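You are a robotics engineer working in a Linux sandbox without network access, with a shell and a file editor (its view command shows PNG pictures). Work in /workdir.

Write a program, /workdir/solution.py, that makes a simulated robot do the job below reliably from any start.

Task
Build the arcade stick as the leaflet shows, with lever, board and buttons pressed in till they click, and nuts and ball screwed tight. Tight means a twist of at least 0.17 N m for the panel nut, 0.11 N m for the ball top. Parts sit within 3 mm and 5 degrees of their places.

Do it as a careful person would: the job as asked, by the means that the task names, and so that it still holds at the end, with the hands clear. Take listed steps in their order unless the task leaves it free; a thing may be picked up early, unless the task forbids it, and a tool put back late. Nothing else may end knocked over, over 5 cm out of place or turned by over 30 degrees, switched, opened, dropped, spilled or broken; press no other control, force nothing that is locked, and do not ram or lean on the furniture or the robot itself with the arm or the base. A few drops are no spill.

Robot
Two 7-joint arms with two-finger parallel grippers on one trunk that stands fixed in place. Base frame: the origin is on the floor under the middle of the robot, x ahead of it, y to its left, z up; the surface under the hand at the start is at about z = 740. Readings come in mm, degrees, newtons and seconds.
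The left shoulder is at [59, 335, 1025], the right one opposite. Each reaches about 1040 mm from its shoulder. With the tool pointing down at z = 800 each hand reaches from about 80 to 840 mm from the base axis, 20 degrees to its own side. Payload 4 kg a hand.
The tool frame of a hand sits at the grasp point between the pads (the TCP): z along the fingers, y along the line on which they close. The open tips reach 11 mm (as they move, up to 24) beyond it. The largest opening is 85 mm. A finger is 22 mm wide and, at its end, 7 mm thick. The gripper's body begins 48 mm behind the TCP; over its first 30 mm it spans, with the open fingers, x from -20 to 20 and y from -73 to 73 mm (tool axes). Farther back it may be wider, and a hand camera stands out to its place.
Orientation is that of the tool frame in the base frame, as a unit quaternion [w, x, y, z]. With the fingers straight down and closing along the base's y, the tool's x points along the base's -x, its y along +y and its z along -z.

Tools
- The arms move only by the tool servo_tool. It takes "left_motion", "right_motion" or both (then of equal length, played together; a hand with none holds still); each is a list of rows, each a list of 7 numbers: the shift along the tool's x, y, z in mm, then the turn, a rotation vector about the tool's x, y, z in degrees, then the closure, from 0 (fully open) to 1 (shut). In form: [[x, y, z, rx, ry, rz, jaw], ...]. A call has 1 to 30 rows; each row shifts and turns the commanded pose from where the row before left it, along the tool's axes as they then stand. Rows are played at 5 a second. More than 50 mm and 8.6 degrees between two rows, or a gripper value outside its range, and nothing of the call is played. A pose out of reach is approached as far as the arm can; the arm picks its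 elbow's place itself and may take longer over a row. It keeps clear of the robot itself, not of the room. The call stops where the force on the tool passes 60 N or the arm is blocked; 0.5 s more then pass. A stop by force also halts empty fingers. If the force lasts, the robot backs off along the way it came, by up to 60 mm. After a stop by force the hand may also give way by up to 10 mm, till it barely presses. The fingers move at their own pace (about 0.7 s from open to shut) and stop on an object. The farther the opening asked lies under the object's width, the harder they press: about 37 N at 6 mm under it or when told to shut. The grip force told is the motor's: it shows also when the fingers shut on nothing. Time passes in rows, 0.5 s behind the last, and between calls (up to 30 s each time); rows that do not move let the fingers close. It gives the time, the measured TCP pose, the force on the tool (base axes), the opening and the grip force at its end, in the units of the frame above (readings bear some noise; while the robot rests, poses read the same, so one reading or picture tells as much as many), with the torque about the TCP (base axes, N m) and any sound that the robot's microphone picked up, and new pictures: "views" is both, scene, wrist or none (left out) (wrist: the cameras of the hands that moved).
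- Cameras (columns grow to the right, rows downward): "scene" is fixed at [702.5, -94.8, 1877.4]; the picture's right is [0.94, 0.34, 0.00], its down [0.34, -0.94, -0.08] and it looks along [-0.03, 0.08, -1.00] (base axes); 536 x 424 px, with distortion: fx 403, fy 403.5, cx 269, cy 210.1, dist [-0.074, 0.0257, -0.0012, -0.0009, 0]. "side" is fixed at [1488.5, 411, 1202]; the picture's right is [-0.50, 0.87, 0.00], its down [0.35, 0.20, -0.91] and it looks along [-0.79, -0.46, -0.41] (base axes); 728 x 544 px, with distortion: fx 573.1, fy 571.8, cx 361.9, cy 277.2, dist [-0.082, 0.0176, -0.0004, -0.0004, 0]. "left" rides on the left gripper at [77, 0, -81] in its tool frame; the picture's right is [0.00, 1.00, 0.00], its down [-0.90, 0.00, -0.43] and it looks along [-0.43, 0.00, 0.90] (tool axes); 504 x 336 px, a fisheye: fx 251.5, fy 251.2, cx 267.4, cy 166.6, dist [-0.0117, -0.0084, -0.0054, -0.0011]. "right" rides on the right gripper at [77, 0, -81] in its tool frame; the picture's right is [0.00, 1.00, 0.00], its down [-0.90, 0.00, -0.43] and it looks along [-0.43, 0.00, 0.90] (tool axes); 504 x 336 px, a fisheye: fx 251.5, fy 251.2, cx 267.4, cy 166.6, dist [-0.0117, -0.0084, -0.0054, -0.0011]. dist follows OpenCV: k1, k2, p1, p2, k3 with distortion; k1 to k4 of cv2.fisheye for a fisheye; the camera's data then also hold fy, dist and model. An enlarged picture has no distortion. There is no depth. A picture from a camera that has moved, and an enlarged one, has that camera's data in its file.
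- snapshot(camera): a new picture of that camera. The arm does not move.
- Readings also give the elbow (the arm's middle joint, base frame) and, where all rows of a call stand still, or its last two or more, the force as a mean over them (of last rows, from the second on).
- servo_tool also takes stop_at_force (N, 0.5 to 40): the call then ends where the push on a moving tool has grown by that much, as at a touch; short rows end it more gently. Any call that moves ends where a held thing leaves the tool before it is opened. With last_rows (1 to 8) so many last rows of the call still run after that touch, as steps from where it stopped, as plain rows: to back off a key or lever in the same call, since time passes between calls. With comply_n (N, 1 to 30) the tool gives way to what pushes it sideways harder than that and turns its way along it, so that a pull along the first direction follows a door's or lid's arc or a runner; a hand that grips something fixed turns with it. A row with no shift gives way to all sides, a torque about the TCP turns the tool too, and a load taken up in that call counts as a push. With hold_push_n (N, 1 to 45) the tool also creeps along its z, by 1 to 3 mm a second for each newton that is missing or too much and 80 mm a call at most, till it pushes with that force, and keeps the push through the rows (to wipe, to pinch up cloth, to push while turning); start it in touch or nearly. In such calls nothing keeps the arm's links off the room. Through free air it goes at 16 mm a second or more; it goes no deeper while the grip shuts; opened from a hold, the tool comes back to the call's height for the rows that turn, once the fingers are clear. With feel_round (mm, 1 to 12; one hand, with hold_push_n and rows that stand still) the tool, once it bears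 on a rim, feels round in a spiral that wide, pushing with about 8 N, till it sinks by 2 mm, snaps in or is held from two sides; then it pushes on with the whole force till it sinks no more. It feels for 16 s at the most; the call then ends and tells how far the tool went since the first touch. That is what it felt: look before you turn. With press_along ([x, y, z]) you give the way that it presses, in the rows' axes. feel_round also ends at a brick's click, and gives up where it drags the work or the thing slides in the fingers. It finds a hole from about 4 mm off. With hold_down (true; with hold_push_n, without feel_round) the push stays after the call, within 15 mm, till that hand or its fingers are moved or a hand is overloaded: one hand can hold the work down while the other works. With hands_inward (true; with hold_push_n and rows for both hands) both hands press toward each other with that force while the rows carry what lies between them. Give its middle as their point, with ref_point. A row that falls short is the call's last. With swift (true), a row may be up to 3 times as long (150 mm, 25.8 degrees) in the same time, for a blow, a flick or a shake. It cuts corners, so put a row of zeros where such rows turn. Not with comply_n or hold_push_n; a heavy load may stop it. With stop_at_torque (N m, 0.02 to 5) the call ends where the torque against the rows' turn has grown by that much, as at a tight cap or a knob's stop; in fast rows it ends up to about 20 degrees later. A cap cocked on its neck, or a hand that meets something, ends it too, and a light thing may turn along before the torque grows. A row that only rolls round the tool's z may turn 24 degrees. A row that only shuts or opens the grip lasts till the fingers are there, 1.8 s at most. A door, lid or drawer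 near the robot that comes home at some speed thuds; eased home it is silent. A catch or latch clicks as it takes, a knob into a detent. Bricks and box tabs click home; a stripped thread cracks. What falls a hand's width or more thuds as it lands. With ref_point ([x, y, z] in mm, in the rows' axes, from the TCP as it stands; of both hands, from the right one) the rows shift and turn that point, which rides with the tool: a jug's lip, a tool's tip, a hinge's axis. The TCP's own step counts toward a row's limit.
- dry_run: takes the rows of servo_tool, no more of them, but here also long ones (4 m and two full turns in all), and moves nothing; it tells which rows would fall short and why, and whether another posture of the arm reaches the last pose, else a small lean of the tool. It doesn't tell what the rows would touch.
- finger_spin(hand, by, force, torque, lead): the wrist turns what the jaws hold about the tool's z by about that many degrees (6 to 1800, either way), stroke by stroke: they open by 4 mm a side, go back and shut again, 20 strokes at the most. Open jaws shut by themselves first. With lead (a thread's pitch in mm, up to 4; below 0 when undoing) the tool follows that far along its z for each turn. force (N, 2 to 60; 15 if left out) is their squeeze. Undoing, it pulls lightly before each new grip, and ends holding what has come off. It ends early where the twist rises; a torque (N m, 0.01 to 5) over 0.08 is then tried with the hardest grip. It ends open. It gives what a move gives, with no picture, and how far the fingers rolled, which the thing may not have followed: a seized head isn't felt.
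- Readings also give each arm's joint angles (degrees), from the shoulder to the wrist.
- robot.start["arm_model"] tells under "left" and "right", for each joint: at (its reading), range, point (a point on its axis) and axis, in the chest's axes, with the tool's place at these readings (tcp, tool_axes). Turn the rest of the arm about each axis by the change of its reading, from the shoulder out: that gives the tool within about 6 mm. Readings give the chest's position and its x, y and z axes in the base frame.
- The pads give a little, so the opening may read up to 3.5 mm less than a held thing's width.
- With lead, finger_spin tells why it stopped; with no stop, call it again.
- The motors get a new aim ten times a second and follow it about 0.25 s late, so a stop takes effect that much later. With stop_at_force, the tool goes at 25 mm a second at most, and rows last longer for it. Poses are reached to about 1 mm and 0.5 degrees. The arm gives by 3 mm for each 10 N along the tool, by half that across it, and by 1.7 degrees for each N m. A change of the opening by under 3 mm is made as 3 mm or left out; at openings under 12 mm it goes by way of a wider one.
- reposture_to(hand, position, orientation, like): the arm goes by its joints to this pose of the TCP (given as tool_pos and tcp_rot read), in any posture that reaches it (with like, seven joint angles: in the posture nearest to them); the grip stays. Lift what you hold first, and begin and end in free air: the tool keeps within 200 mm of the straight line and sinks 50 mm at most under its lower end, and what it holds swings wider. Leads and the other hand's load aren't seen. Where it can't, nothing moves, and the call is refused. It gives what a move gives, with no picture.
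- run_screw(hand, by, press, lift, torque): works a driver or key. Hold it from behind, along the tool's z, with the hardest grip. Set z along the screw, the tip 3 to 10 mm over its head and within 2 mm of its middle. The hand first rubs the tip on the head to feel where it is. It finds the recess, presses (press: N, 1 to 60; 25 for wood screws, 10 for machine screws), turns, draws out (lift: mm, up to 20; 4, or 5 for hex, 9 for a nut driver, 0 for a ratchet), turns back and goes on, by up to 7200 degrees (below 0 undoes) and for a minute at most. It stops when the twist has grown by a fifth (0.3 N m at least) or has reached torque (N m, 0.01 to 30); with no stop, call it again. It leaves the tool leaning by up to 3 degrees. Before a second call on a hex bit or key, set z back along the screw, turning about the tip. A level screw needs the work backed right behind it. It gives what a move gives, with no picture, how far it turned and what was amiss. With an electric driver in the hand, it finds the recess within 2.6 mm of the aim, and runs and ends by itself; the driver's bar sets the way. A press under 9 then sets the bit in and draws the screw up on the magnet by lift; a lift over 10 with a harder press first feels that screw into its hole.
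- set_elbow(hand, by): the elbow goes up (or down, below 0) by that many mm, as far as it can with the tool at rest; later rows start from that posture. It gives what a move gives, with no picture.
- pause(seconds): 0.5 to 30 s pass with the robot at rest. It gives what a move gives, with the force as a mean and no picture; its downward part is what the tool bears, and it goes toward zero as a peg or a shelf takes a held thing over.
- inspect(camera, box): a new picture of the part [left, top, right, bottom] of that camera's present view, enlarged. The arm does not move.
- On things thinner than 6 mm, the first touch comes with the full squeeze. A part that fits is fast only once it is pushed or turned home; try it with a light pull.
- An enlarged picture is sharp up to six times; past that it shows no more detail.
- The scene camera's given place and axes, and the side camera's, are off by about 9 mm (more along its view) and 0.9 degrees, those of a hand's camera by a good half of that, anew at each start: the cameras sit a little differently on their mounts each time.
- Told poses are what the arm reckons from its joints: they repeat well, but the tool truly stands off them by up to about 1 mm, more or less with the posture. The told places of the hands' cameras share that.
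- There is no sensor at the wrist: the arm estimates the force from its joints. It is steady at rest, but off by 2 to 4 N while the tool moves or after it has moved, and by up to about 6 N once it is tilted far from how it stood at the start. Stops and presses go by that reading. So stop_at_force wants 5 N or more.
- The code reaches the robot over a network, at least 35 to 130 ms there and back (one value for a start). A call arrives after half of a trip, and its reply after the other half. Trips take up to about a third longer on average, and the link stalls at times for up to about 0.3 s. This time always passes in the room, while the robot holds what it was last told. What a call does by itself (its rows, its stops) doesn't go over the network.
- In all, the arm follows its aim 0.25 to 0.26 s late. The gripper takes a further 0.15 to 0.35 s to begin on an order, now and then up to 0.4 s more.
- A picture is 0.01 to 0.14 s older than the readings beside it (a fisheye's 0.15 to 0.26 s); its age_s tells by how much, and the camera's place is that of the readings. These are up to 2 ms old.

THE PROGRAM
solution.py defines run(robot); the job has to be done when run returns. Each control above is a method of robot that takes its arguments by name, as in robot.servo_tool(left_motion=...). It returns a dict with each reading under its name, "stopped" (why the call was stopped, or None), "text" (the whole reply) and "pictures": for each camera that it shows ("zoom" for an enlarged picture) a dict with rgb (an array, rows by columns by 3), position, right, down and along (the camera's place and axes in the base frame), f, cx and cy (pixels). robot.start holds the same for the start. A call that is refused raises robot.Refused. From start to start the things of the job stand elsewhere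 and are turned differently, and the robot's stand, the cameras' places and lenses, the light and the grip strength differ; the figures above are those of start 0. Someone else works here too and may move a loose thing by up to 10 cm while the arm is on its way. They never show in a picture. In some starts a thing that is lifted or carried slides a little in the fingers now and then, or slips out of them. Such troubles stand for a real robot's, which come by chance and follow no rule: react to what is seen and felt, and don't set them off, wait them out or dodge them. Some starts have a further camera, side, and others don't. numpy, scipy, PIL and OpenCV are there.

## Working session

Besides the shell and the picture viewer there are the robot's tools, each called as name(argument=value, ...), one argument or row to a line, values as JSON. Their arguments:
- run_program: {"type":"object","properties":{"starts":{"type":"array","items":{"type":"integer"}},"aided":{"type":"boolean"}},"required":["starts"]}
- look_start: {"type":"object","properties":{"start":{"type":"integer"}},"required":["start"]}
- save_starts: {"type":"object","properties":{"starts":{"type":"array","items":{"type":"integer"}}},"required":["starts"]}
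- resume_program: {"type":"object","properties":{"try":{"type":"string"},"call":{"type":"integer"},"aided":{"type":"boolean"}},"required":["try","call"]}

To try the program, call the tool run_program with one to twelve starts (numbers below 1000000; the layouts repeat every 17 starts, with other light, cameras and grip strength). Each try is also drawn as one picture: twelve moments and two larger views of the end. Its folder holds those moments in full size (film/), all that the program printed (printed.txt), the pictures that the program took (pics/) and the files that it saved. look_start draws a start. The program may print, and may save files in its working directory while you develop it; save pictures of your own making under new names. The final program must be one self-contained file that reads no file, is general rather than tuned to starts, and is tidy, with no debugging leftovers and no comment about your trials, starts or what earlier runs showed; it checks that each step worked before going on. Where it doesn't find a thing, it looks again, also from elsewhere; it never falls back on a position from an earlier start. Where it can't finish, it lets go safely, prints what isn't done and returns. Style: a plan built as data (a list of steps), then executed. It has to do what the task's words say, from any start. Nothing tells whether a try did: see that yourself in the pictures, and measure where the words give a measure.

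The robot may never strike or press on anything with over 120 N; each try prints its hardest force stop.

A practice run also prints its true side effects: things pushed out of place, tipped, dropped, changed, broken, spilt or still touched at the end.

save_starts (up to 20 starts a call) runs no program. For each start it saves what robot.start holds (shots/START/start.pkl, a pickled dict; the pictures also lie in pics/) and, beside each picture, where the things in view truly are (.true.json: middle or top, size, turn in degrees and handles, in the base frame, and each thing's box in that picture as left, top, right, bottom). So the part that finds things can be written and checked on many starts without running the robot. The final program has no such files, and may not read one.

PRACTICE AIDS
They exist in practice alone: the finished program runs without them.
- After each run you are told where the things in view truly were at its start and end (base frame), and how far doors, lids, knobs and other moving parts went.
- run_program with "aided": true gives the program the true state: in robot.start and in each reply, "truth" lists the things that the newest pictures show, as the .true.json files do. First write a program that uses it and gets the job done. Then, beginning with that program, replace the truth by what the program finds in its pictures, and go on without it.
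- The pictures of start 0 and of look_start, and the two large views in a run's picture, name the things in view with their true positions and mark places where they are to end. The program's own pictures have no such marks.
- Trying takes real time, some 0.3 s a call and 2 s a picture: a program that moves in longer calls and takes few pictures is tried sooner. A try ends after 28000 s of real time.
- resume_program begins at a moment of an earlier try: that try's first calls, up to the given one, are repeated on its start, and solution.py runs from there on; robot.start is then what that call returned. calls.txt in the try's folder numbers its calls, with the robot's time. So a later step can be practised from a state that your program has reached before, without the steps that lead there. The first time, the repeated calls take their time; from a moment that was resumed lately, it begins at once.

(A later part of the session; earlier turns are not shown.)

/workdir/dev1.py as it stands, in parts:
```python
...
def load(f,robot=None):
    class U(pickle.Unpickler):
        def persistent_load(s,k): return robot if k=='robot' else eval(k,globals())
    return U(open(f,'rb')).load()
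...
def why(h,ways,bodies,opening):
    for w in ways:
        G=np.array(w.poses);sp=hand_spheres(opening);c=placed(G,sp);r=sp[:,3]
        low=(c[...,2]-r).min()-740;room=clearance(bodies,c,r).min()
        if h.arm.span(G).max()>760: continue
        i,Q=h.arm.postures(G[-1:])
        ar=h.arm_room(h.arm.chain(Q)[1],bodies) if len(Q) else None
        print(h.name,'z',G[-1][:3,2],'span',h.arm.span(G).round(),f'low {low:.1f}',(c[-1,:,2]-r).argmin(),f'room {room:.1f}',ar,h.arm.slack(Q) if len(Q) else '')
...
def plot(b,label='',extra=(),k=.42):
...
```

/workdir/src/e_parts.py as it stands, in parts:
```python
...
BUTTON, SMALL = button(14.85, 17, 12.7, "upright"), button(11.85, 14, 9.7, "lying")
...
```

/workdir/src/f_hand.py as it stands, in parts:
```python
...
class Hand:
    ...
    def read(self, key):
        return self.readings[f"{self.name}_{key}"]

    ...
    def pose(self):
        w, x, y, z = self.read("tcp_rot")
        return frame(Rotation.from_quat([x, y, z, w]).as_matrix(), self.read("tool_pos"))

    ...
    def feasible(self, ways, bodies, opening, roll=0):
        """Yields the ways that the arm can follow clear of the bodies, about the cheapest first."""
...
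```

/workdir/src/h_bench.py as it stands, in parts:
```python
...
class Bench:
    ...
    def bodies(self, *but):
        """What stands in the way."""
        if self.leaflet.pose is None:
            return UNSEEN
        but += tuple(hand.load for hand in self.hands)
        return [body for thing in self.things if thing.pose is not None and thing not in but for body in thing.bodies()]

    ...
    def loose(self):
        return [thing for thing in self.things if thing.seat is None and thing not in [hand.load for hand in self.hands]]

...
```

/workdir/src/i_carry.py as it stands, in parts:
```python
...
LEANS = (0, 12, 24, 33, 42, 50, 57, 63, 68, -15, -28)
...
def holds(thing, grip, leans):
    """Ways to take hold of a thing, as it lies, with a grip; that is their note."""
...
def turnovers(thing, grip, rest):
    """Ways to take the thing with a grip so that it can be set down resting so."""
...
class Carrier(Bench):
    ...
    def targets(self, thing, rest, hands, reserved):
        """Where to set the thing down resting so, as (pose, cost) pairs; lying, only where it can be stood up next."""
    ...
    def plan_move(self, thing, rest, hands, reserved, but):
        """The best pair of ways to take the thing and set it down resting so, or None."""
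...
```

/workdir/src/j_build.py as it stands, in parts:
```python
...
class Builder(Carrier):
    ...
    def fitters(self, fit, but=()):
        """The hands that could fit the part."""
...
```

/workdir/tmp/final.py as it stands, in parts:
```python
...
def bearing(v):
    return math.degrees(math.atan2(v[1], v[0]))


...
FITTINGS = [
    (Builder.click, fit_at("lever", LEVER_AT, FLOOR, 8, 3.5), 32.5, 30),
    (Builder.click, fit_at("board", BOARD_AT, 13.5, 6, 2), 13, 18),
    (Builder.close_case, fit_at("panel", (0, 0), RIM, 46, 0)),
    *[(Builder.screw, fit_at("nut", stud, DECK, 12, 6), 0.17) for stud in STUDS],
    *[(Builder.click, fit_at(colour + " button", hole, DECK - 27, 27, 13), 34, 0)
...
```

run_program(
  starts=[108,109,110,111,112,113,114,115,116],
)

```text
start 108: the program ran to its end; ended at 2417 s after 1103 calls; force stops 0; side effects: none; picture: runs/054_start108/film.png
truly, at the start (base frame, mm): arcade stick case middle [634.0, -5.0, 773.0], turned -3.0 degrees; top panel middle [962.0, 34.0, 754.0], turned -172.0 degrees; shaft sleeve middle [441.0, -7.0, 760.0], turned -4.0 degrees; dust cover middle [344.0, 22.0, 746.0], turned -8.0 degrees; lever unit middle [850.0, -121.0, 766.0], turned 168.0 degrees; encoder board middle [1010.0, -129.0, 746.0], turned -170.0 degrees; arcade button middle [424.0, 301.0, 757.0], turned -150.0 degrees; arcade button middle [333.0, 215.0, 757.0], turned 8.0 degrees; arcade button middle [249.0, 60.0, 757.0], turned 139.0 degrees; arcade button middle [269.0, -32.0, 757.0], turned -45.0 degrees; arcade button middle [418.0, -79.0, 757.0], turned -79.0 degrees; arcade button middle [423.0, 116.0, 757.0], turned 76.0 degrees; arcade button middle [685.0, 200.0, 757.0], turned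 148.0 degrees; arcade button middle [516.0, 167.0, 757.0], turned -61.0 degrees; small button middle [453.0, 52.0, 753.0], turned 154.0 degrees; small button middle [484.0, 230.0, 753.0], turned 79.0 degrees
truly, at the end (base frame, mm): arcade stick case middle [557.0, 54.0, 773.0], turned 54.0 degrees; top panel middle [556.0, 53.0, 792.0], turned 54.0 degrees; shaft sleeve middle [529.0, -26.0, 804.0], turned 122.0 degrees; dust cover middle [529.0, -27.0, 800.0], turned -58.0 degrees; lever unit middle [528.0, -26.0, 792.0], turned -36.0 degrees; encoder board middle [482.0, 22.0, 760.0], turned -126.0 degrees; arcade button middle [558.0, 27.0, 785.0], turned 174.0 degrees; arcade button middle [591.0, 4.0, 785.0], turned -28.0 degrees; arcade button middle [571.0, 66.0, 785.0], turned 72.0 degrees; arcade button middle [603.0, 43.0, 785.0], turned 62.0 degrees; arcade button middle [594.0, 98.0, 785.0], turned -62.0 degrees; arcade button middle [626.0, 74.0, 785.0], turned 9.0 degrees; arcade button middle [655.0, 102.0, 785.0], turned 140.0 degrees; arcade button middle [622.0, 125.0, 785.0], turned 23.0 degrees; small button middle [545.0, 133.0, 785.0], turned 77.0 degrees; small button middle [522.0, 102.0, 785.0], turned 114.0 degrees
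fit the dust cover: the dust cover does not go into its place

start 109: the program ran to its end; ended at 2233 s after 992 calls; force stops 0; side effects: none; picture: runs/054_start109/film.png
truly, at the start (base frame, mm): arcade stick case middle [686.0, 71.0, 773.0], turned 0.0 degrees; top panel middle [974.0, 102.0, 754.0], turned 177.0 degrees; shaft sleeve middle [708.0, -50.0, 760.0], turned -48.0 degrees; dust cover middle [295.0, -122.0, 746.0], turned 97.0 degrees; lever unit middle [995.0, -142.0, 766.0], turned -3.0 degrees; encoder board middle [824.0, -82.0, 746.0], turned -150.0 degrees; arcade button middle [409.0, 183.0, 757.0], turned -93.0 degrees; arcade button middle [507.0, -15.0, 757.0], turned 98.0 degrees; arcade button middle [331.0, 223.0, 757.0], turned -18.0 degrees; arcade button middle [614.0, -98.0, 757.0], turned -104.0 degrees; arcade button middle [306.0, 17.0, 757.0], turned 72.0 degrees; arcade button middle [391.0, -153.0, 757.0], turned -94.0 degrees; arcade button middle [410.0, -57.0, 757.0], turned 94.0 degrees; arcade button middle [474.0, 139.0, 757.0], turned 0.0 degrees; small button middle [372.0, 59.0, 753.0], turned -108.0 degrees; small button middle [506.0, -70.0, 753.0], turned 92.0 degrees
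truly, at the end (base frame, mm): arcade stick case middle [618.0, 178.0, 773.0], turned 68.0 degrees; top panel middle [617.0, 178.0, 792.0], turned 68.0 degrees; shaft sleeve middle [610.0, 93.0, 805.0], turned 16.0 degrees; dust cover middle [609.0, 94.0, 800.0], turned 106.0 degrees; lever unit middle [610.0, 93.0, 792.0], turned 68.0 degrees; encoder board middle [553.0, 128.0, 760.0], turned -112.0 degrees; arcade button middle [663.0, 138.0, 785.0], turned -114.0 degrees; arcade button middle [625.0, 153.0, 785.0], turned 17.0 degrees; arcade button middle [628.0, 194.0, 785.0], turned 50.0 degrees; arcade button middle [665.0, 179.0, 785.0], turned -32.0 degrees; arcade button middle [679.0, 216.0, 785.0], turned 79.0 degrees; arcade button middle [642.0, 230.0, 785.0], turned -56.0 degrees; arcade button middle [663.0, 264.0, 785.0], turned 103.0 degrees; arcade button middle [700.0, 249.0, 785.0], turned 39.0 degrees; small button middle [572.0, 216.0, 785.0], turned -117.0 degrees; small button middle [586.0, 252.0, 785.0], turned -30.0 degrees
fit the red button: the red button has slipped out of the fingers
fit the small button: the small button has slipped out of the fingers

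start 110: the program ran to its end; ended at 3394 s after 1772 calls; force stops 0; side effects: none; picture: runs/054_start110/film.png
truly, at the start (base frame, mm): arcade stick case middle [726.0, 160.0, 773.0], turned 91.0 degrees; top panel middle [978.0, 135.0, 754.0], turned -171.0 degrees; shaft sleeve middle [358.0, 134.0, 760.0], turned 73.0 degrees; dust cover middle [279.0, -16.0, 746.0], turned -85.0 degrees; lever unit middle [952.0, -100.0, 766.0], turned 109.0 degrees; encoder board middle [774.0, -42.0, 746.0], turned 169.0 degrees; arcade button middle [512.0, 94.0, 757.0], turned -175.0 degrees; arcade button middle [338.0, -50.0, 757.0], turned 122.0 degrees; arcade button middle [472.0, -7.0, 757.0], turned -178.0 degrees; arcade button middle [249.0, 45.0, 757.0], turned 177.0 degrees; arcade button middle [403.0, 182.0, 757.0], turned 95.0 degrees; arcade button middle [503.0, 218.0, 757.0], turned 119.0 degrees; arcade button middle [358.0, 46.0, 757.0], turned 82.0 degrees; arcade button middle [339.0, -125.0, 757.0], turned -25.0 degrees; small button middle [283.0, 226.0, 753.0], turned -169.0 degrees; small button middle [689.0, -25.0, 753.0], turned 0.0 degrees
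truly, at the end (base frame, mm): arcade stick case middle [627.0, 266.0, 773.0], turned 103.0 degrees; top panel middle [627.0, 266.0, 792.0], turned 103.0 degrees; shaft sleeve middle [669.0, 191.0, 804.0], turned 63.0 degrees; dust cover middle [668.0, 190.0, 800.0], turned -72.0 degrees; lever unit middle [669.0, 191.0, 792.0], turned -168.0 degrees; encoder board middle [602.0, 189.0, 760.0], turned 103.0 degrees; arcade button middle [687.0, 259.0, 785.0], turned -132.0 degrees; arcade button middle [648.0, 250.0, 785.0], turned -164.0 degrees; arcade button middle [666.0, 294.0, 785.0], turned -75.0 degrees; arcade button middle [627.0, 286.0, 785.0], turned -177.0 degrees; arcade button middle [618.0, 324.0, 785.0], turned 76.0 degrees; arcade button middle [657.0, 332.0, 785.0], turned 162.0 degrees; arcade button middle [656.0, 372.0, 785.0], turned 124.0 degrees; arcade button middle [617.0, 363.0, 785.0], turned -13.0 degrees; small button middle [560.0, 311.0, 785.0], turned -79.0 degrees; small button middle [568.0, 273.0, 785.0], turned 103.0 degrees
fit the lever: the lever is not where it was
fit the board: the board has slipped out of the fingers
fit the nut: the nut has slipped out of the fingers
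fit the red button: the fingers missed the red button
fit the red button: the fingers missed the red button
fit the ball: the ball does not go onto the shaft
fit the ball: the ball does not go onto the shaft
fit the ball: the ball does not go onto the shaft
fit the ball: the ball does not go onto the shaft
fit the ball: the ball does not go onto the shaft
fit the ball: the ball does not go onto the shaft
fit the ball: the ball does not go onto the shaft
fit the ball: the ball has come off the shaft
Stopped at 'fit the ball': it went wrong 8 times.
Not done: fit the ball, put the leaflet back

start 111: the program ran to its end; ended at 1868 s after 828 calls; force stops 0; side effects: none; picture: runs/054_start111/film.png
truly, at the start (base frame, mm): arcade stick case middle [638.0, 102.0, 773.0], turned 179.0 degrees; top panel middle [961.0, 135.0, 754.0], turned 163.0 degrees; shaft sleeve middle [710.0, 249.0, 760.0], turned 72.0 degrees; dust cover middle [311.0, 53.0, 746.0], turned -44.0 degrees; lever unit middle [1002.0, -206.0, 766.0], turned -41.0 degrees; encoder board middle [894.0, -123.0, 746.0], turned 158.0 degrees; arcade button middle [462.0, 183.0, 757.0], turned 160.0 degrees; arcade button middle [346.0, 324.0, 757.0], turned -61.0 degrees; arcade button middle [236.0, -17.0, 757.0], turned 177.0 degrees; arcade button middle [406.0, -58.0, 757.0], turned -7.0 degrees; arcade button middle [292.0, 177.0, 757.0], turned 14.0 degrees; arcade button middle [766.0, -29.0, 757.0], turned 175.0 degrees; arcade button middle [302.0, -15.0, 757.0], turned -151.0 degrees; arcade button middle [363.0, -210.0, 757.0], turned -37.0 degrees; small button middle [663.0, -43.0, 753.0], turned -35.0 degrees; small button middle [368.0, 226.0, 753.0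], turned -167.0 degrees
truly, at the end (base frame, mm): arcade stick case middle [576.0, 138.0, 773.0], turned 156.0 degrees; top panel middle [576.0, 138.0, 792.0], turned 156.0 degrees; shaft sleeve middle [710.0, 249.0, 760.0], turned 72.0 degrees; dust cover middle [311.0, 53.0, 746.0], turned -44.0 degrees; lever unit middle [661.0, 126.0, 792.0], turned 156.0 degrees; encoder board middle [623.0, 71.0, 760.0], turned -24.0 degrees; arcade button middle [602.0, 145.0, 785.0], turned -133.0 degrees; arcade button middle [618.0, 181.0, 785.0], turned -27.0 degrees; arcade button middle [561.0, 149.0, 785.0], turned -117.0 degrees; arcade button middle [577.0, 185.0, 785.0], turned 117.0 degrees; arcade button middle [542.0, 201.0, 786.0], turned -49.0 degrees; arcade button middle [525.0, 165.0, 785.0], turned -176.0 degrees; arcade button middle [509.0, 224.0, 785.0], turned -124.0 degrees; arcade button middle [492.0, 187.0, 785.0], turned 30.0 degrees; small button middle [536.0, 94.0, 785.0], turned 111.0 degrees; small button middle [368.0, 226.0, 753.0], turned -167.0 degrees
fit the small button: no arm can get at the small button
fit the small button: no arm can get at the small button
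fit the small button: no arm can get at the small button
fit the small button: no arm can get at the small button
fit the small button: no arm can get at the small button
fit the small button: no arm can get at the small button
fit the small button: no arm can get at the small button
fit the small button: no arm can get at the small button
Stopped at 'fit the small button': it went wrong 8 times.
Not done: fit the small button, fit the sleeve, fit the dust cover, fit the ball, put the leaflet back

start 112: the program ran to its end; ended at 904 s after 470 calls; force stops 0; side effects: none; picture: runs/054_start112/film.png
truly, at the start (base frame, mm): arcade stick case middle [679.0, 5.0, 773.0], turned -176.0 degrees; top panel middle [973.0, 8.0, 754.0], turned -173.0 degrees; shaft sleeve middle [477.0, 27.0, 760.0], turned 1.0 degrees; dust cover middle [358.0, -320.0, 746.0], turned 152.0 degrees; lever unit middle [863.0, -154.0, 766.0], turned 27.0 degrees; encoder board middle [1013.0, -212.0, 746.0], turned 164.0 degrees; arcade button middle [329.0, 163.0, 757.0], turned -174.0 degrees; arcade button middle [391.0, -240.0, 757.0], turned 111.0 degrees; arcade button middle [323.0, -76.0, 757.0], turned 134.0 degrees; arcade button middle [461.0, 157.0, 757.0], turned -96.0 degrees; arcade button middle [265.0, 34.0, 757.0], turned -37.0 degrees; arcade button middle [250.0, -48.0, 757.0], turned 151.0 degrees; arcade button middle [329.0, -149.0, 757.0], turned 179.0 degrees; arcade button middle [560.0, -156.0, 757.0], turned -53.0 degrees; small button middle [770.0, -153.0, 753.0], turned 104.0 degrees; small button middle [396.0, 57.0, 753.0], turned -28.0 degrees
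truly, at the end (base frame, mm): arcade stick case middle [542.0, -1.0, 773.0], turned -166.0 degrees; top panel middle [547.0, -4.0, 802.0], turned -166.0 degrees; shaft sleeve middle [295.0, 255.0, 760.0], turned 1.0 degrees; dust cover middle [358.0, -320.0, 746.0], turned 152.0 degrees; lever unit middle [616.0, 42.0, 792.0], turned -76.0 degrees; encoder board middle [620.0, -25.0, 760.0], turned -166.0 degrees; arcade button middle [329.0, 163.0, 757.0], turned -174.0 degrees; arcade button middle [391.0, -240.0, 757.0], turned 111.0 degrees; arcade button middle [323.0, -76.0, 757.0], turned 134.0 degrees; arcade button middle [461.0, 157.0, 757.0], turned -96.0 degrees; arcade button middle [265.0, 34.0, 757.0], turned -37.0 degrees; arcade button middle [250.0, -48.0, 757.0], turned 151.0 degrees; arcade button middle [329.0, -149.0, 757.0], turned 179.0 degrees; arcade button middle [560.0, -156.0, 757.0], turned -53.0 degrees; small button middle [770.0, -153.0, 753.0], turned 104.0 degrees; small button middle [560.0, 256.0, 757.0], turned -160.0 degrees
fit the panel: the panel does not lie true on the case
fit the panel: the panel does not lie true on the case
fit the panel: the panel does not lie true on the case
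fit the panel: the panel does not lie true on the case
fit the panel: the panel does not lie true on the case
fit the panel: the panel does not lie true on the case
fit the panel: the panel does not lie true on the case
fit the panel: the panel does not lie true on the case
Stopped at 'fit the panel': it went wrong 8 times.
Not done: fit the panel, fit the nut (2 of them), fit the red button (2 of them), fit the yellow button (2 of them), fit the green button (2 of them), fit the blue button (2 of them), fit the small button (2 of them), fit the sleeve, fit the dust cover, fit the ball, put the leaflet back

start 113: the program ran to its end; ended at 2218 s after 985 calls; force stops 0; side effects: none; picture: runs/054_start113/film.png
truly, at the start (base frame, mm): arcade stick case middle [708.0, 97.0, 773.0], turned -77.0 degrees; top panel middle [1013.0, 147.0, 754.0], turned -152.0 degrees; shaft sleeve middle [439.0, -189.0, 760.0], turned -68.0 degrees; dust cover middle [387.0, 206.0, 746.0], turned -82.0 degrees; lever unit middle [1028.0, -59.0, 766.0], turned -163.0 degrees; encoder board middle [890.0, -39.0, 746.0], turned 87.0 degrees; arcade button middle [367.0, -156.0, 757.0], turned 178.0 degrees; arcade button middle [417.0, 63.0, 757.0], turned -13.0 degrees; arcade button middle [397.0, -39.0, 757.0], turned 117.0 degrees; arcade button middle [656.0, 348.0, 757.0], turned 162.0 degrees; arcade button middle [476.0, 255.0, 757.0], turned 5.0 degrees; arcade button middle [491.0, 180.0, 757.0], turned 150.0 degrees; arcade button middle [304.0, -48.0, 757.0], turned -93.0 degrees; arcade button middle [409.0, 266.0, 757.0], turned 10.0 degrees; small button middle [543.0, -51.0, 753.0], turned -47.0 degrees; small button middle [542.0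, 30.0, 753.0], turned -61.0 degrees
truly, at the end (base frame, mm): arcade stick case middle [647.0, 263.0, 773.0], turned -93.0 degrees; top panel middle [647.0, 263.0, 792.0], turned -93.0 degrees; shaft sleeve middle [627.0, 347.0, 804.0], turned -41.0 degrees; dust cover middle [628.0, 347.0, 800.0], turned -86.0 degrees; lever unit middle [627.0, 347.0, 792.0], turned -93.0 degrees; encoder board middle [692.0, 331.0, 760.0], turned 87.0 degrees; arcade button middle [631.0, 284.0, 785.0], turned -99.0 degrees; arcade button middle [591.0, 286.0, 785.0], turned 44.0 degrees; arcade button middle [642.0, 244.0, 785.0], turned 170.0 degrees; arcade button middle [602.0, 246.0, 785.0], turned -111.0 degrees; arcade button middle [600.0, 208.0, 785.0], turned -30.0 degrees; arcade button middle [640.0, 205.0, 785.0], turned 113.0 degrees; arcade button middle [631.0, 167.0, 785.0], turned -64.0 degrees; arcade button middle [591.0, 169.0, 785.0], turned 8.0 degrees; small button middle [700.0, 202.0, 785.0], turned -121.0 degrees; small button middle [702.0, 241.0, 785.0], turned -118.0 degrees
fit the red button: the fingers missed the red button

start 114: the program ran to its end; ended at 2311 s after 1060 calls; force stops 0; side effects: none; picture: runs/054_start114/film.png
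truly, at the start (base frame, mm): arcade stick case middle [680.0, -85.0, 773.0], turned -173.0 degrees; top panel middle [992.0, -83.0, 754.0], turned 179.0 degrees; shaft sleeve middle [401.0, 27.0, 760.0], turned 118.0 degrees; dust cover middle [454.0, 1.0, 746.0], turned 67.0 degrees; lever unit middle [1002.0, -364.0, 766.0], turned 142.0 degrees; encoder board middle [777.0, -255.0, 746.0], turned -118.0 degrees; arcade button middle [254.0, -59.0, 757.0], turned -26.0 degrees; arcade button middle [346.0, -37.0, 757.0], turned -89.0 degrees; arcade button middle [421.0, -281.0, 757.0], turned -55.0 degrees; arcade button middle [255.0, -146.0, 757.0], turned -30.0 degrees; arcade button middle [369.0, 88.0, 757.0], turned 95.0 degrees; arcade button middle [657.0, 61.0, 757.0], turned -42.0 degrees; arcade button middle [521.0, 50.0, 757.0], turned -169.0 degrees; arcade button middle [476.0, -162.0, 757.0], turned 129.0 degrees; small button middle [455.0, 99.0, 753.0], turned -26.0 degrees; small button middle [579.0, 59.0, 753.0], turned 72.0 degrees
truly, at the end (base frame, mm): arcade stick case middle [599.0, -145.0, 773.0], turned 142.0 degrees; top panel middle [598.0, -144.0, 792.0], turned 142.0 degrees; shaft sleeve middle [678.0, -176.0, 804.0], turned 107.0 degrees; dust cover middle [678.0, -176.0, 800.0], turned 18.0 degrees; lever unit middle [678.0, -176.0, 792.0], turned -128.0 degrees; encoder board middle [628.0, -221.0, 760.0], turned -38.0 degrees; arcade button middle [624.0, -143.0, 785.0], turned -97.0 degrees; arcade button middle [649.0, -112.0, 785.0], turned -72.0 degrees; arcade button middle [610.0, -98.0, 785.0], turned 19.0 degrees; arcade button middle [586.0, -130.0, 785.0], turned 24.0 degrees; arcade button middle [555.0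, -105.0, 785.0], turned 47.0 degrees; arcade button middle [580.0, -74.0, 785.0], turned -50.0 degrees; arcade button middle [553.0, -44.0, 785.0], turned -175.0 degrees; arcade button middle [529.0, -76.0, 785.0], turned -175.0 degrees; small button middle [549.0, -177.0, 785.0], turned 112.0 degrees; small button middle [518.0, -153.0, 785.0], turned 100.0 degrees
fit the nut: the nut has slipped out of the fingers
fit the nut: the nut has slipped out of the fingers
fit the dust cover: the dust cover does not go into its place

start 115: the program ran to its end; ended at 5440 s after 2835 calls; force stops 0; side effects: none; picture: runs/054_start115/film.png
truly, at the start (base frame, mm): arcade stick case middle [681.0, 6.0, 773.0], turned 176.0 degrees; top panel middle [989.0, 51.0, 754.0], turned -173.0 degrees; shaft sleeve middle [487.0, -156.0, 760.0], turned -82.0 degrees; dust cover middle [368.0, 241.0, 746.0], turned 71.0 degrees; lever unit middle [967.0, -178.0, 766.0], turned 62.0 degrees; encoder board middle [818.0, -142.0, 746.0], turned 2.0 degrees; arcade button middle [575.0, -132.0, 757.0], turned -6.0 degrees; arcade button middle [373.0, 66.0, 757.0], turned -77.0 degrees; arcade button middle [423.0, -86.0, 757.0], turned -159.0 degrees; arcade button middle [489.0, -12.0, 757.0], turned -121.0 degrees; arcade button middle [437.0, 53.0, 757.0], turned 98.0 degrees; arcade button middle [403.0, -8.0, 757.0], turned 69.0 degrees; arcade button middle [572.0, 155.0, 757.0], turned -51.0 degrees; arcade button middle [262.0, -79.0, 757.0], turned -81.0 degrees; small button middle [731.0, -144.0, 753.0], turned -46.0 degrees; small button middle [316.0, -145.0, 753.0], turned -102.0 degrees
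truly, at the end (base frame, mm): arcade stick case middle [607.0, 154.0, 773.0], turned -131.0 degrees; top panel middle [607.0, 154.0, 792.0], turned -131.0 degrees; shaft sleeve middle [642.0, 232.0, 804.0], turned -19.0 degrees; dust cover middle [642.0, 232.0, 800.0], turned 68.0 degrees; lever unit middle [642.0, 232.0, 792.0], turned 49.0 degrees; encoder board middle [684.0, 180.0, 760.0], turned -131.0 degrees; arcade button middle [607.0, 180.0, 785.0], turned 75.0 degrees; arcade button middle [577.0, 206.0, 785.0], turned -30.0 degrees; arcade button middle [592.0, 142.0, 785.0], turned -109.0 degrees; arcade button middle [561.0, 168.0, 785.0], turned -159.0 degrees; arcade button middle [536.0, 139.0, 785.0], turned 117.0 degrees; arcade button middle [566.0, 113.0, 785.0], turned 118.0 degrees; arcade button middle [505.0, 114.0, 785.0], turned 24.0 degrees; arcade button middle [535.0, 88.0, 785.0], turned -62.0 degrees; small button middle [637.0, 103.0, 785.0], turned -102.0 degrees; small button middle [612.0, 73.0, 785.0], turned 75.0 degrees
fit the dust cover: the dust cover does not go into its place
fit the dust cover: the dust cover does not go into its place
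fit the dust cover: the dust cover does not go into its place
fit the dust cover: the dust cover does not go into its place
fit the ball: the lever has come out of its clips
fit the ball: the lever has come out of its clips
fit the ball: the lever has come out of its clips
fit the ball: the lever has come out of its clips
fit the ball: the lever has come out of its clips
fit the ball: the lever has come out of its clips
fit the ball: the lever has come out of its clips
fit the ball: the lever has come out of its clips
Stopped at 'fit the ball': it went wrong 8 times.
Not done: fit the ball, put the leaflet back

start 116: the program ran to its end; ended at 1637 s after 734 calls; force stops 0; side effects: none; picture: runs/054_start116/film.png
truly, at the start (base frame, mm): arcade stick case middle [670.0, 58.0, 773.0], turned 177.0 degrees; top panel middle [981.0, 22.0, 754.0], turned -166.0 degrees; shaft sleeve middle [300.0, 0.0, 760.0], turned 1.0 degrees; dust cover middle [313.0, 159.0, 746.0], turned -126.0 degrees; lever unit middle [1060.0, -278.0, 766.0], turned 134.0 degrees; encoder board middle [985.0, -148.0, 746.0], turned -60.0 degrees; arcade button middle [305.0, 82.0, 757.0], turned -59.0 degrees; arcade button middle [380.0, 120.0, 757.0], turned -136.0 degrees; arcade button middle [457.0, -11.0, 757.0], turned -60.0 degrees; arcade button middle [483.0, 107.0, 757.0], turned -121.0 degrees; arcade button middle [253.0, -37.0, 757.0], turned 66.0 degrees; arcade button middle [664.0, 271.0, 757.0], turned 112.0 degrees; arcade button middle [411.0, 203.0, 757.0], turned -95.0 degrees; arcade button middle [572.0, 273.0, 757.0], turned -61.0 degrees; small button middle [682.0, -87.0, 753.0], turned -73.0 degrees; small button middle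 [788.0, -106.0, 753.0], turned -165.0 degrees
truly, at the end (base frame, mm): arcade stick case middle [552.0, 39.0, 773.0], turned -124.0 degrees; top panel middle [551.0, 38.0, 792.0], turned -123.0 degrees; shaft sleeve middle [300.0, 0.0, 760.0], turned 1.0 degrees; dust cover middle [313.0, 159.0, 746.0], turned -126.0 degrees; lever unit middle [577.0, 121.0, 792.0], turned 56.0 degrees; encoder board middle [626.0, 74.0, 760.0], turned -124.0 degrees; arcade button middle [548.0, 64.0, 785.0], turned -4.0 degrees; arcade button middle [515.0, 86.0, 785.0], turned -109.0 degrees; arcade button middle [538.0, 25.0, 785.0], turned -3.0 degrees; arcade button middle [504.0, 47.0, 785.0], turned -152.0 degrees; arcade button middle [516.0, -8.0, 785.0], turned 66.0 degrees; arcade button middle [483.0, 14.0, 785.0], turned 137.0 degrees; arcade button middle [456.0, -15.0, 785.0], turned -69.0 degrees; arcade button middle [489.0, -37.0, 785.0], turned -127.0 degrees; small button middle [312.0, -122.0, 753.0], turned -111.0 degrees; small button middle [788.0, -106.0, 753.0], turned -165.0 degrees
fit the small button: no arm can get at the small button
fit the small button: no arm can get at the small button
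fit the small button: no arm can get at the small button
fit the small button: no arm can get at the small button
fit the small button: no arm can get at the small button
fit the small button: no arm can get at the small button
fit the small button: no arm can get at the small button
fit the small button: no arm can get at the small button
Stopped at 'fit the small button': it went wrong 8 times.
Not done: fit the small button (2 of them), fit the sleeve, fit the dust cover, fit the ball, put the leaflet back
```

```bash
cd /workdir && python3 audit.py 054 | cut -c1-420 | uniq
```

```text
== 054_start108 snaps 13 pops 1 other 
   TROUBLE fit the dust cover the dust cover does not go into its place 
   felt lever1.2 board1.1 nut5.7 nut5.6 red3.5 red4.0 green6.2 blue6.2 small3.5 sleev0.2 dust31.6 dust31.7 dust32.0 dust32.2 dust-0.0
   low; shift:lever -0.89 rot10 v012; shift:panel -2.59 rot0 v025; shift:small 0.03 rot7 v068; shift:dust -1.08 rot5 v088
   nut 900,900,372T,900,900,363T taps . ball 55,55,55,55,55,55,55,55,55,55,55,55,55,2T
== 054_start109 snaps 12 pops 0 other 
   TROUBLE fit the red button the red button has slipped out of the fingers 
   TROUBLE fit the small button the small button has slipped out of the fingers 
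   felt lever2.2 board4.3 panel1.2 nut5.5 nut5.6 red2.7 yello3.6 green3.5 blue2.8 blue3.1 small3.3 sleev0.6 dust-0.3
   low; seat:0.50 0.5 v009; shift:lever 5.70 rot0 v010; load:board 0.16 v012; shift:board -2.75 rot18 v012; shift:small 1.19 rot9 v073
   nut 900,900,373T,910,900,540T taps . ball 55,55,55,55,55,2T
== 054_start110 snaps 13 pops 1 other {'thud'}
   TROUBLE fit the lever the lever is not where it was 
   TROUBLE fit the board the board has slipped out of the fingers 
   TROUBLE fit the nut the nut has slipped out of the fingers 
   TROUBLE fit the red button the fingers missed the red button 
   TROUBLE fit the ball the ball does not go onto the shaft 
   TROUBLE fit the ball the ball has come off the shaft 
   felt panel0.5 nut6.2 sleev24.9 dust-0.2
   low; lost:lever 0.16 v009; load:board 0.22 v016; locate:red 0.57 v039; locate:red 0.55 v040; shift:small 1.58 rot8 v076; built:ball 0.04 v137
   nut 900,900,552T,890,900,373T taps .,.,.,.,.,.,.,.,.,.,.,.,.,.,.,.,.,.,.,.,.,.,.,.,.,.,.,.,.,.,.,.,.,.,.,.,.,.,.,.,.,.,.,.,.,.,.,.,.,.,.,.,.,.,.,.,.,.,.,.,.,.,.,.,.,.,.,.,.,.,.,.,.,.,.,.,.,.,.,.,.,.,.,.,.,.,.,.,.,.,.,.,.,.,.,.,.,.,.,.,.,.,.,.,.,.,.,.,.,.,.,.,.,.,.,.,.,.,.,.,.,.,.,.,.,.,.,.,.,.,.,.,.,.,.,.,.,.,.,.,.,.,.,.,.,.,.,.,.,.,.,.,.,.,.,.,.,.,.,.,.,.,.,.,.,.,.,.,.,.,.,.,.,.,.,.,.,.,.,.,.,.,.,.,.,.,.,.,.,.,.,
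== 054_start111 snaps 11 pops 1 other 
   TROUBLE fit the small button no arm can get at the small button 
   felt lever1.2 board1.1 nut5.7 nut5.7 green4.6 blue4.5
   low; load:lever 0.54 v007; shift:lever -3.15 rot4 v007; shift:lever -2.91 rot1 v010; load:board 0.07 v017; shift:board 4.17 rot19 v017; shift:small -0.11 rot7 v074
   nut 860,900,412T,950,720,515T
== 054_start112 snaps 2 pops 0 other 
   TROUBLE fit the panel the panel does not lie true on the case 
   felt lever1.2 panel-15.4
   low; shift:small 0.30 rot9 v007; load:board 0.06 v017; locate:case 0.5 v026; locate:case 0.5 v027; locate:case 0.55 v028; locate:case 0.55 v029; locate:case 0.55 v030; locate:case 0.52 v031; locate:case 0.55 v032; locate:case 0.55 v033
  
== 054_start113 snaps 14 pops 2 other 
   TROUBLE fit the red button the fingers missed the red button 
   felt lever1.4 panel1.4 nut5.4 nut5.5 sleev1.6 dust32.1 dust32.8 dust26.2
   low; shift:lever -0.32 rot10 v008; load:board 0.15 v014; shift:board -3.15 rot17 v014; shift:small -0.44 rot7 v066; shift:small -0.21 rot7 v072
   nut 940,890,335T,890,720,600T taps .,. ball 55,55,55,55,55,55,55,55,25T
== 054_start114 snaps 14 pops 2 other 
   TROUBLE fit the nut the nut has slipped out of the fingers 
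   TROUBLE fit the dust cover the dust cover does not go into its place 
   felt lever0.9 board2.5 nut5.6 green6.1 blue4.3 blue6.5 sleev29.9 sleev0.5 dust31.7 dust31.7 dust32.0 dust32.2 dust-0.2
   low; locate:small 0.55 v067; shift:small 0.91 rot8 v077
   nut 870,900,383T,970,720,490T taps . ball 55,55,55,55,29T
== 054_start115 snaps 25 pops 14 other 
   TROUBLE fit the dust cover the dust cover does not go into its place 
   TROUBLE fit the ball the lever has come out of its clips 
   felt panel1.3 nut5.8 nut5.5 sleev1.8 dust30.9 dust32.6 dust32.0 dust31.7 dust30.9 dust32.0 dust31.8 dust31.7 dust30.8 dust31.7 dust31.6 dust31.6 dust31.8 dust31.8 dust31.8 dust31.8 dust31.3 dust0.0
   low; load:board 0.06 v014; shift:small 0.48 rot9 v071; load:small 0.56 v075
   nut 920,720,553T,910,900,456T taps .,.,.,.,.,.,.,.,.,.,.,.,.,.,.,.,.,.,.,. ball 28,55,55,38,55,37,55,55,55,55,55,55,38,55,55,55,19,55,55,55,55,55,55,55
== 054_start116 snaps 10 pops 0 other 
   TROUBLE fit the small button no arm can get at the small button 
   felt panel-0.0 nut5.6 nut5.6
   low; load:board 0.21 v016; shift:board -8.72 rot18 v016
   nut 900,900,372T,860,900,412T
```

```bash
cd /workdir && for s in 111 116; do grep '^## ' runs/054_start$s/log.txt | grep -E 'stage|TROUBLE|survey|case \(|small' | cut -c1-200 | uniq | tail -14; ls runs/054_start$s/s*.pkl | sort -V | tail -1; done
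cat > tmp/t_a.py <<'E'
exec(open('/workdir/dev1.py').read())
ims=[]
for s,n in ((111,16),(116,15)):
    b=load(f'runs/054_start{s}/s{n}.pkl');ims.append(plot(b,s,k=.7))
    for t in b.loose():
        if t.kind is SMALL: print(s,t.middle,t.rest,bearing(t.pose[:3,2]))
cv2.imwrite('tmp/m.png',np.hstack(ims))
E
python3 tmp/t_a.py
```

```text
## survey []  leaflet>56@[640, -239, 873]u case>71@[578, 141, 773]u
## TROUBLE fit the small button no arm can get at the small button 
## survey [] 
## TROUBLE fit the small button no arm can get at the small button 
## survey [] 
## TROUBLE fit the small button no arm can get at the small button 
## survey [] 
## TROUBLE fit the small button no arm can get at the small button 
## survey [] 
## TROUBLE fit the small button no arm can get at the small button 
## survey [] 
## TROUBLE fit the small button no arm can get at the small button 
## survey [] 
## TROUBLE fit the small button no arm can get at the small button 
runs/054_start111/s16.pkl
## survey []  leaflet>53@[645, -320, 873]u case>120@[553, 38, 773]u small button>375@[310, -120, 753]l
## TROUBLE fit the small button no arm can get at the small button 
## survey [] 
## TROUBLE fit the small button no arm can get at the small button 
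## survey [] 
## TROUBLE fit the small button no arm can get at the small button 
## survey [] 
## TROUBLE fit the small button no arm can get at the small button 
## survey [] 
## TROUBLE fit the small button no arm can get at the small button 
## survey [] 
## TROUBLE fit the small button no arm can get at the small button 
## survey [] 
## TROUBLE fit the small button no arm can get at the small button 
runs/054_start116/s15.pkl
111 [367.31 228.82 753.  ] lying -159.95110972480126
116 [683.54 -89.56 753.  ] lying 107.31201571748068
116 [ 789.92 -106.69  753.  ] lying -175.48535422393797
```

View /workdir/tmp/m.png

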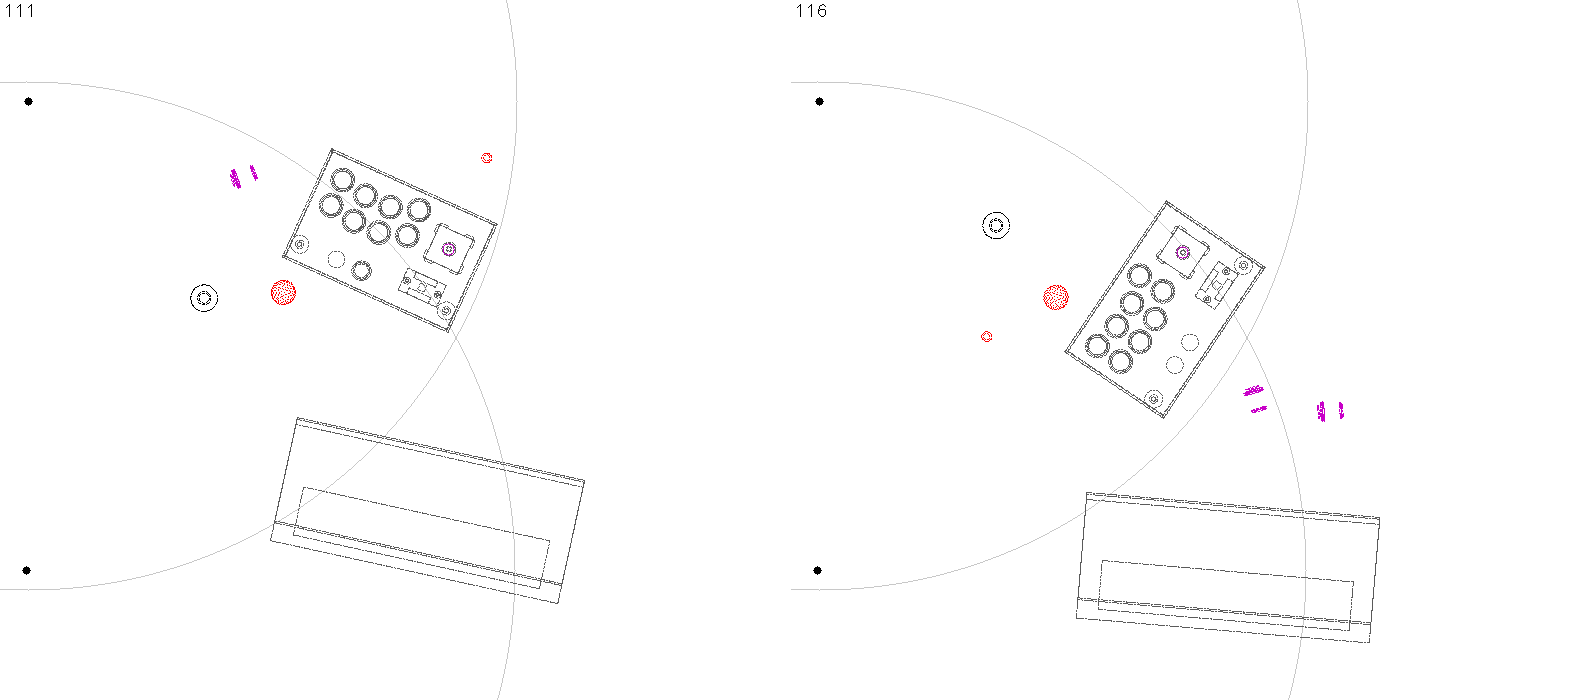

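```bash
cd /workdir && for s in 111 116; do grep '^## ' runs/054_start$s/log.txt | grep -E 'stage|small' | cut -c1-200 | uniq | head -12; done
cat > tmp/t_a.py <<'E'
exec(open('/workdir/dev1.py').read())
for s,n in ((111,16),(116,15)):
    b=load(f'runs/054_start{s}/s{n}.pkl')
    fit=FITTINGS[13][1];hands=b.fitters(fit);print(s,[h.name for h in hands],b.table)
    for t in b.loose():
        if t.kind is SMALL:
            print(t.middle,t.pose[:3,:3].round(2).tolist())
            for rest in ('upright','lying'):
                g=t.kind.grips[0];ways=turnovers(t,g,rest)
                print(' ',rest,len(holds(t,g,LEANS)),len(ways),[len(list(h.feasible(ways,b.bodies(t),g.opening))) for h in b.hands],'targets',len(b.targets(t,rest,hands,())), b.plan_move(t,rest,hands,(),()) is not None)
                if rest=='upright':
                    for h in b.hands: why(h,ways,b.bodies(t),g.opening)
E
python3 tmp/t_a.py
```

```text
## survey []  leaflet>19@[631, -185, 873]u case>24@[640, 105, 773]u panel>25@[969, 138, 754]u lever>25@[1014, -207, 766]l board>24@[903, -122, 746]u sleeve>22@[715, 255, 760]u dust cover>17@[311, 55, 
## stage red button right 34 [ 0. 0. -1.] [ 0. 0. -1.] [ 340. -120. 740.]
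## stage lever right 61.28 [ 0.91 -0.19 -0.37] [ 0.93 -0.  -0.37] [603.11 -52.  766. ]
## stage lever right 61.28 [ 0.87 -0.17 -0.45] [ 0.77 -0.45 -0.45] [527.  -53.11 766. ]
## stage lever left 52 [ 0.23 -0.41 -0.88] [ 0.76 0.44 -0.47] [565. -30. 740.]
## stage lever left 52 [ 0.16 -0.44 -0.88] [ 0.76 0.44 -0.47] [565. -30. 740.]
## stage board right 48.08 [ 0.61 0.27 -0.74] [-0.47 0.47 -0.74] [505. -30. 740.]
## stage board right 46.44 [ 0.54 0.08 -0.84] [-0.27 0.47 -0.84] [505. -30. 740.]
## stage nut right 25.60 [ 0. 0. -1.] [ 0. 0. -1.] [505. -15. 740.]
## stage green button left 34 [ 0.39 -0.11 -0.91] [ 0.39 -0.11 -0.91] [ 310. -120. 740.]
## stage small button right 28 [ 0. 0. -1.] [ 0. 0. -1.] [489.67 -21.53 751.59]
## locate small button 0.65 [-5.67 -0.12 0. ] 1.09 v071
## survey []  leaflet>26@[645, -267, 873]u case>25@[671, 58, 773]u panel>30@[983, 21, 754]u lever>34@[1062, -278, 766]l board>31@[987, -148, 746]u sleeve>20@[299, 0, 760]u dust cover>19@[312, 159, 746
## stage yellow button right 34 [ 0. 0. -1.] [ 0. 0. -1.] [325. -90. 740.]
## stage yellow button right 34 [ 0. 0. -1.] [ 0. 0. -1.] [280. 255. 740.]
## stage lever right 59.75 [ 0.89 -0.01 -0.45] [ 0.63 0.63 -0.45] [446. 330. 766.]
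## stage lever left 52 [-0.47 0.  -0.88] [-0.44 -0.76 -0.47] [460. 285. 740.]
## stage board right 41.64 [ 0.74 0.2 -0.64] [ 0.74 0.2 -0.64] [475. 285. 740.]
## stage small button right 28 [ 0. 0. -1.] [-0. 0. -1.] [ 293.06 -120.  751.59]
## locate small button 0.83 [-1.23 0.09 0. ] 0.31 v066
## took small button 27.60 28
## load small button 0.71 -1.00 [-0.5 -0.22 -0.1 ] [ 0.12 -0.93 0.14] v067
## stage small button right 28 [ 0.76 0.06 -0.64] [-0.5 -0.29 -0.82] [ 280.07 -209.96 740. ]
## locate small button 0.64 [-35.71 -5.49  0. ] 165.15 v068
111 ['left', 'right'] [[ 213.07 -255.73]
 [1118.6   464.73]]
[367.31 228.82 753.  ] [[-0.08, 0.34, -0.94], [-0.03, -0.94, -0.34], [-1.0, 0.0, 0.09]]
  upright 22 5 [0, 1] targets 216 True
left z [ 0.44  0.16 -0.88] span [230. 223. 224.] low 6.2 1 room 40.0 None 
left z [ 0.72  0.26 -0.64] span [211. 212. 214.] low 4.8 0 room 40.0 None 
left z [ 0.79  0.29 -0.54] span [223. 226. 227.] low 4.6 0 room 40.0 None 
left z [ 0.84  0.31 -0.45] span [239. 244. 244.] low 4.4 0 room 40.0 None 
left z [ 0.87  0.32 -0.37] span [256. 262. 260.] low -0.1 32 room 40.0 None 
right z [ 0.44  0.16 -0.88] span [522. 523. 530.] low 6.2 1 room 40.0 [ 13.36  40.   -28.76  40.   -67.36  40.  ] [54.35 54.85 40.02 55.6  14.75 54.49]
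right z [ 0.72  0.26 -0.64] span [461. 469. 481.] low 4.8 0 room 40.0 [-36.74 -69.31 -29.9   40.   -22.07  40.    -7.94] [43.13 32.35 43.04 25.83 42.94 32.4  42.72]
right z [ 0.79  0.29 -0.54] span [453. 463. 476.] low 4.6 0 room 40.0 [-10.65 -28.67 -10.34  36.38  -9.87  40.    -8.42] [41.91 13.29 41.85 16.85 41.79 25.32 37.88]
right z [ 0.84  0.31 -0.45] span [451. 462. 475.] low 4.4 0 room 40.0 [ -8.28  -8.61  21.45  -9.01  40.   -11.42] [41.48 40.5  10.94 39.2  20.42 32.29]
right z [ 0.87  0.32 -0.37] span [453. 466. 478.] low -0.1 32 room 40.0 [ -9.24  -9.79   8.02 -10.67  40.   -15.38] [35.32 33.73  7.   31.5  17.04 25.48]
  lying 22 22 [10, 9] targets 90 True
116 ['left', 'right'] [[ 211.85 -311.65]
 [1128.97  406.65]]
[683.54 -89.56 753.  ] [[-0.03, -0.95, -0.3], [0.08, -0.3, 0.95], [-1.0, 0.0, 0.09]]
  upright 22 5 [0, 0] targets 216 False
left z [ 0.14 -0.45 -0.88] span [624. 626. 634.] low 6.2 1 room -9.3 [40. 40. 40. 40. 40. 40. 40.] [54.27 38.12 60.55 21.75 61.22 11.63 50.55]
left z [ 0.23 -0.73 -0.64] span [552. 562. 576.] low 4.8 0 room -16.4 [40. 40. 40. 40. 40. 40. 40.] [53.73 49.81 58.78 44.17 48.17 34.64 50.52]
left z [ 0.25 -0.8  -0.54] span [540. 552. 567.] low 4.6 0 room -16.8 [40. 40. 40. 40. 40. 40. 40.] [46.52 42.93 43.41 38.01 36.25 29.75 44.65]
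left z [ 0.27 -0.85 -0.45] span [535. 548. 564.] low 4.4 0 room -25.2 [40. 40. 40. 40. 40. 40. 40.] [39.43 35.9  31.45 31.12 28.33 23.71 38.84]
left z [ 0.28 -0.89 -0.37] span [534. 548. 564.] low -0.1 32 room -35.1 [32.6  32.59 32.66 32.62 32.66 32.65 32.64] [33.29 29.49 23.34 24.06 23.19 17.57 35.19]
right z [ 0.14 -0.45 -0.88] span [716. 710. 704.] low 6.2 1 room -9.3 [40. 40. 40. 40. 40. 40. 40.] [34.68 34.08 35.26 29.78 35.44 23.24 29.86]
right z [ 0.23 -0.73 -0.64] span [756. 750. 741.] low 4.8 0 room -16.4 None 
  lying 22 22 [4, 12] targets 99 True
[ 789.92 -106.69  753.  ] [[-0.09, 0.08, -0.99], [-0.01, -1.0, -0.08], [-1.0, 0.0, 0.09]]
  upright 22 5 [2, 3] targets 216 True
left z [ 0.47  0.04 -0.88] span [714. 717. 726.] low 6.2 1 room 29.3 [40. 40. 40. 40. 40. 40. 40.] [19.92 19.28 20.55 18.72 21.13 18.32 21.42]
left z [ 0.76  0.06 -0.64] span [634. 645. 661.] low 4.8 0 room 12.2 [40. 40. 40. 40. 40. 40. 40.] [50.71 52.2  46.91 51.45 40.85 47.7  33.31]
left z [ 0.84  0.07 -0.54] span [619. 632. 650.] low 4.6 0 room 2.3 [40. 40. 40. 40. 40. 40. 40.] [46.42 50.4  42.13 52.07 35.77 46.8  29.01]
left z [ 0.89  0.07 -0.45] span [611. 626. 644.] low 4.4 0 room -4.9 [40. 40. 40. 40. 40. 40. 40.] [40.97 46.34 36.43 46.57 29.98 45.21 24.42]
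left z [ 0.92  0.07 -0.37] span [608. 624. 643.] low -0.1 32 room -8.4 [38.47 38.48 38.43 38.49 38.4  38.48 38.38] [35.66 42.14 30.81 39.03 24.12 43.18 19.02]
right z [ 0.47  0.04 -0.88] span [591. 595. 608.] low 6.2 1 room 29.3 [40. 40. 40. 40. 40. 40.] [15.82 35.11 51.97 13.59 53.83 23.31]
right z [ 0.76  0.06 -0.64] span [479. 495. 518.] low 4.8 0 room 12.2 [40. 40. 40. 40. 40. 40. 40.] [51.77 51.51 52.09 51.15 52.55 41.85 41.63]
right z [ 0.84  0.07 -0.54] span [456. 475. 501.] low 4.6 0 room 2.3 [40. 40. 40. 40. 40. 40. 40.] [47.82 47.55 48.26 43.85 48.73 28.38 26.7 ]
right z [ 0.89  0.07 -0.45] span [442. 464. 492.] low 4.4 0 room -4.9 [40.   40.   40.   40.   40.   24.33 40.  ] [45.74 45.5  46.22 37.83 46.68 18.39 16.06]
right z [ 0.92  0.07 -0.37] span [437. 460. 488.] low -0.1 32 room -8.4 [38.45 38.46 38.44 38.45 38.41 -1.05 38.31] [44.96 44.73 45.42 33.56 45.87 10.53  8.16]
  lying 22 22 [4, 8] targets 99 True
```

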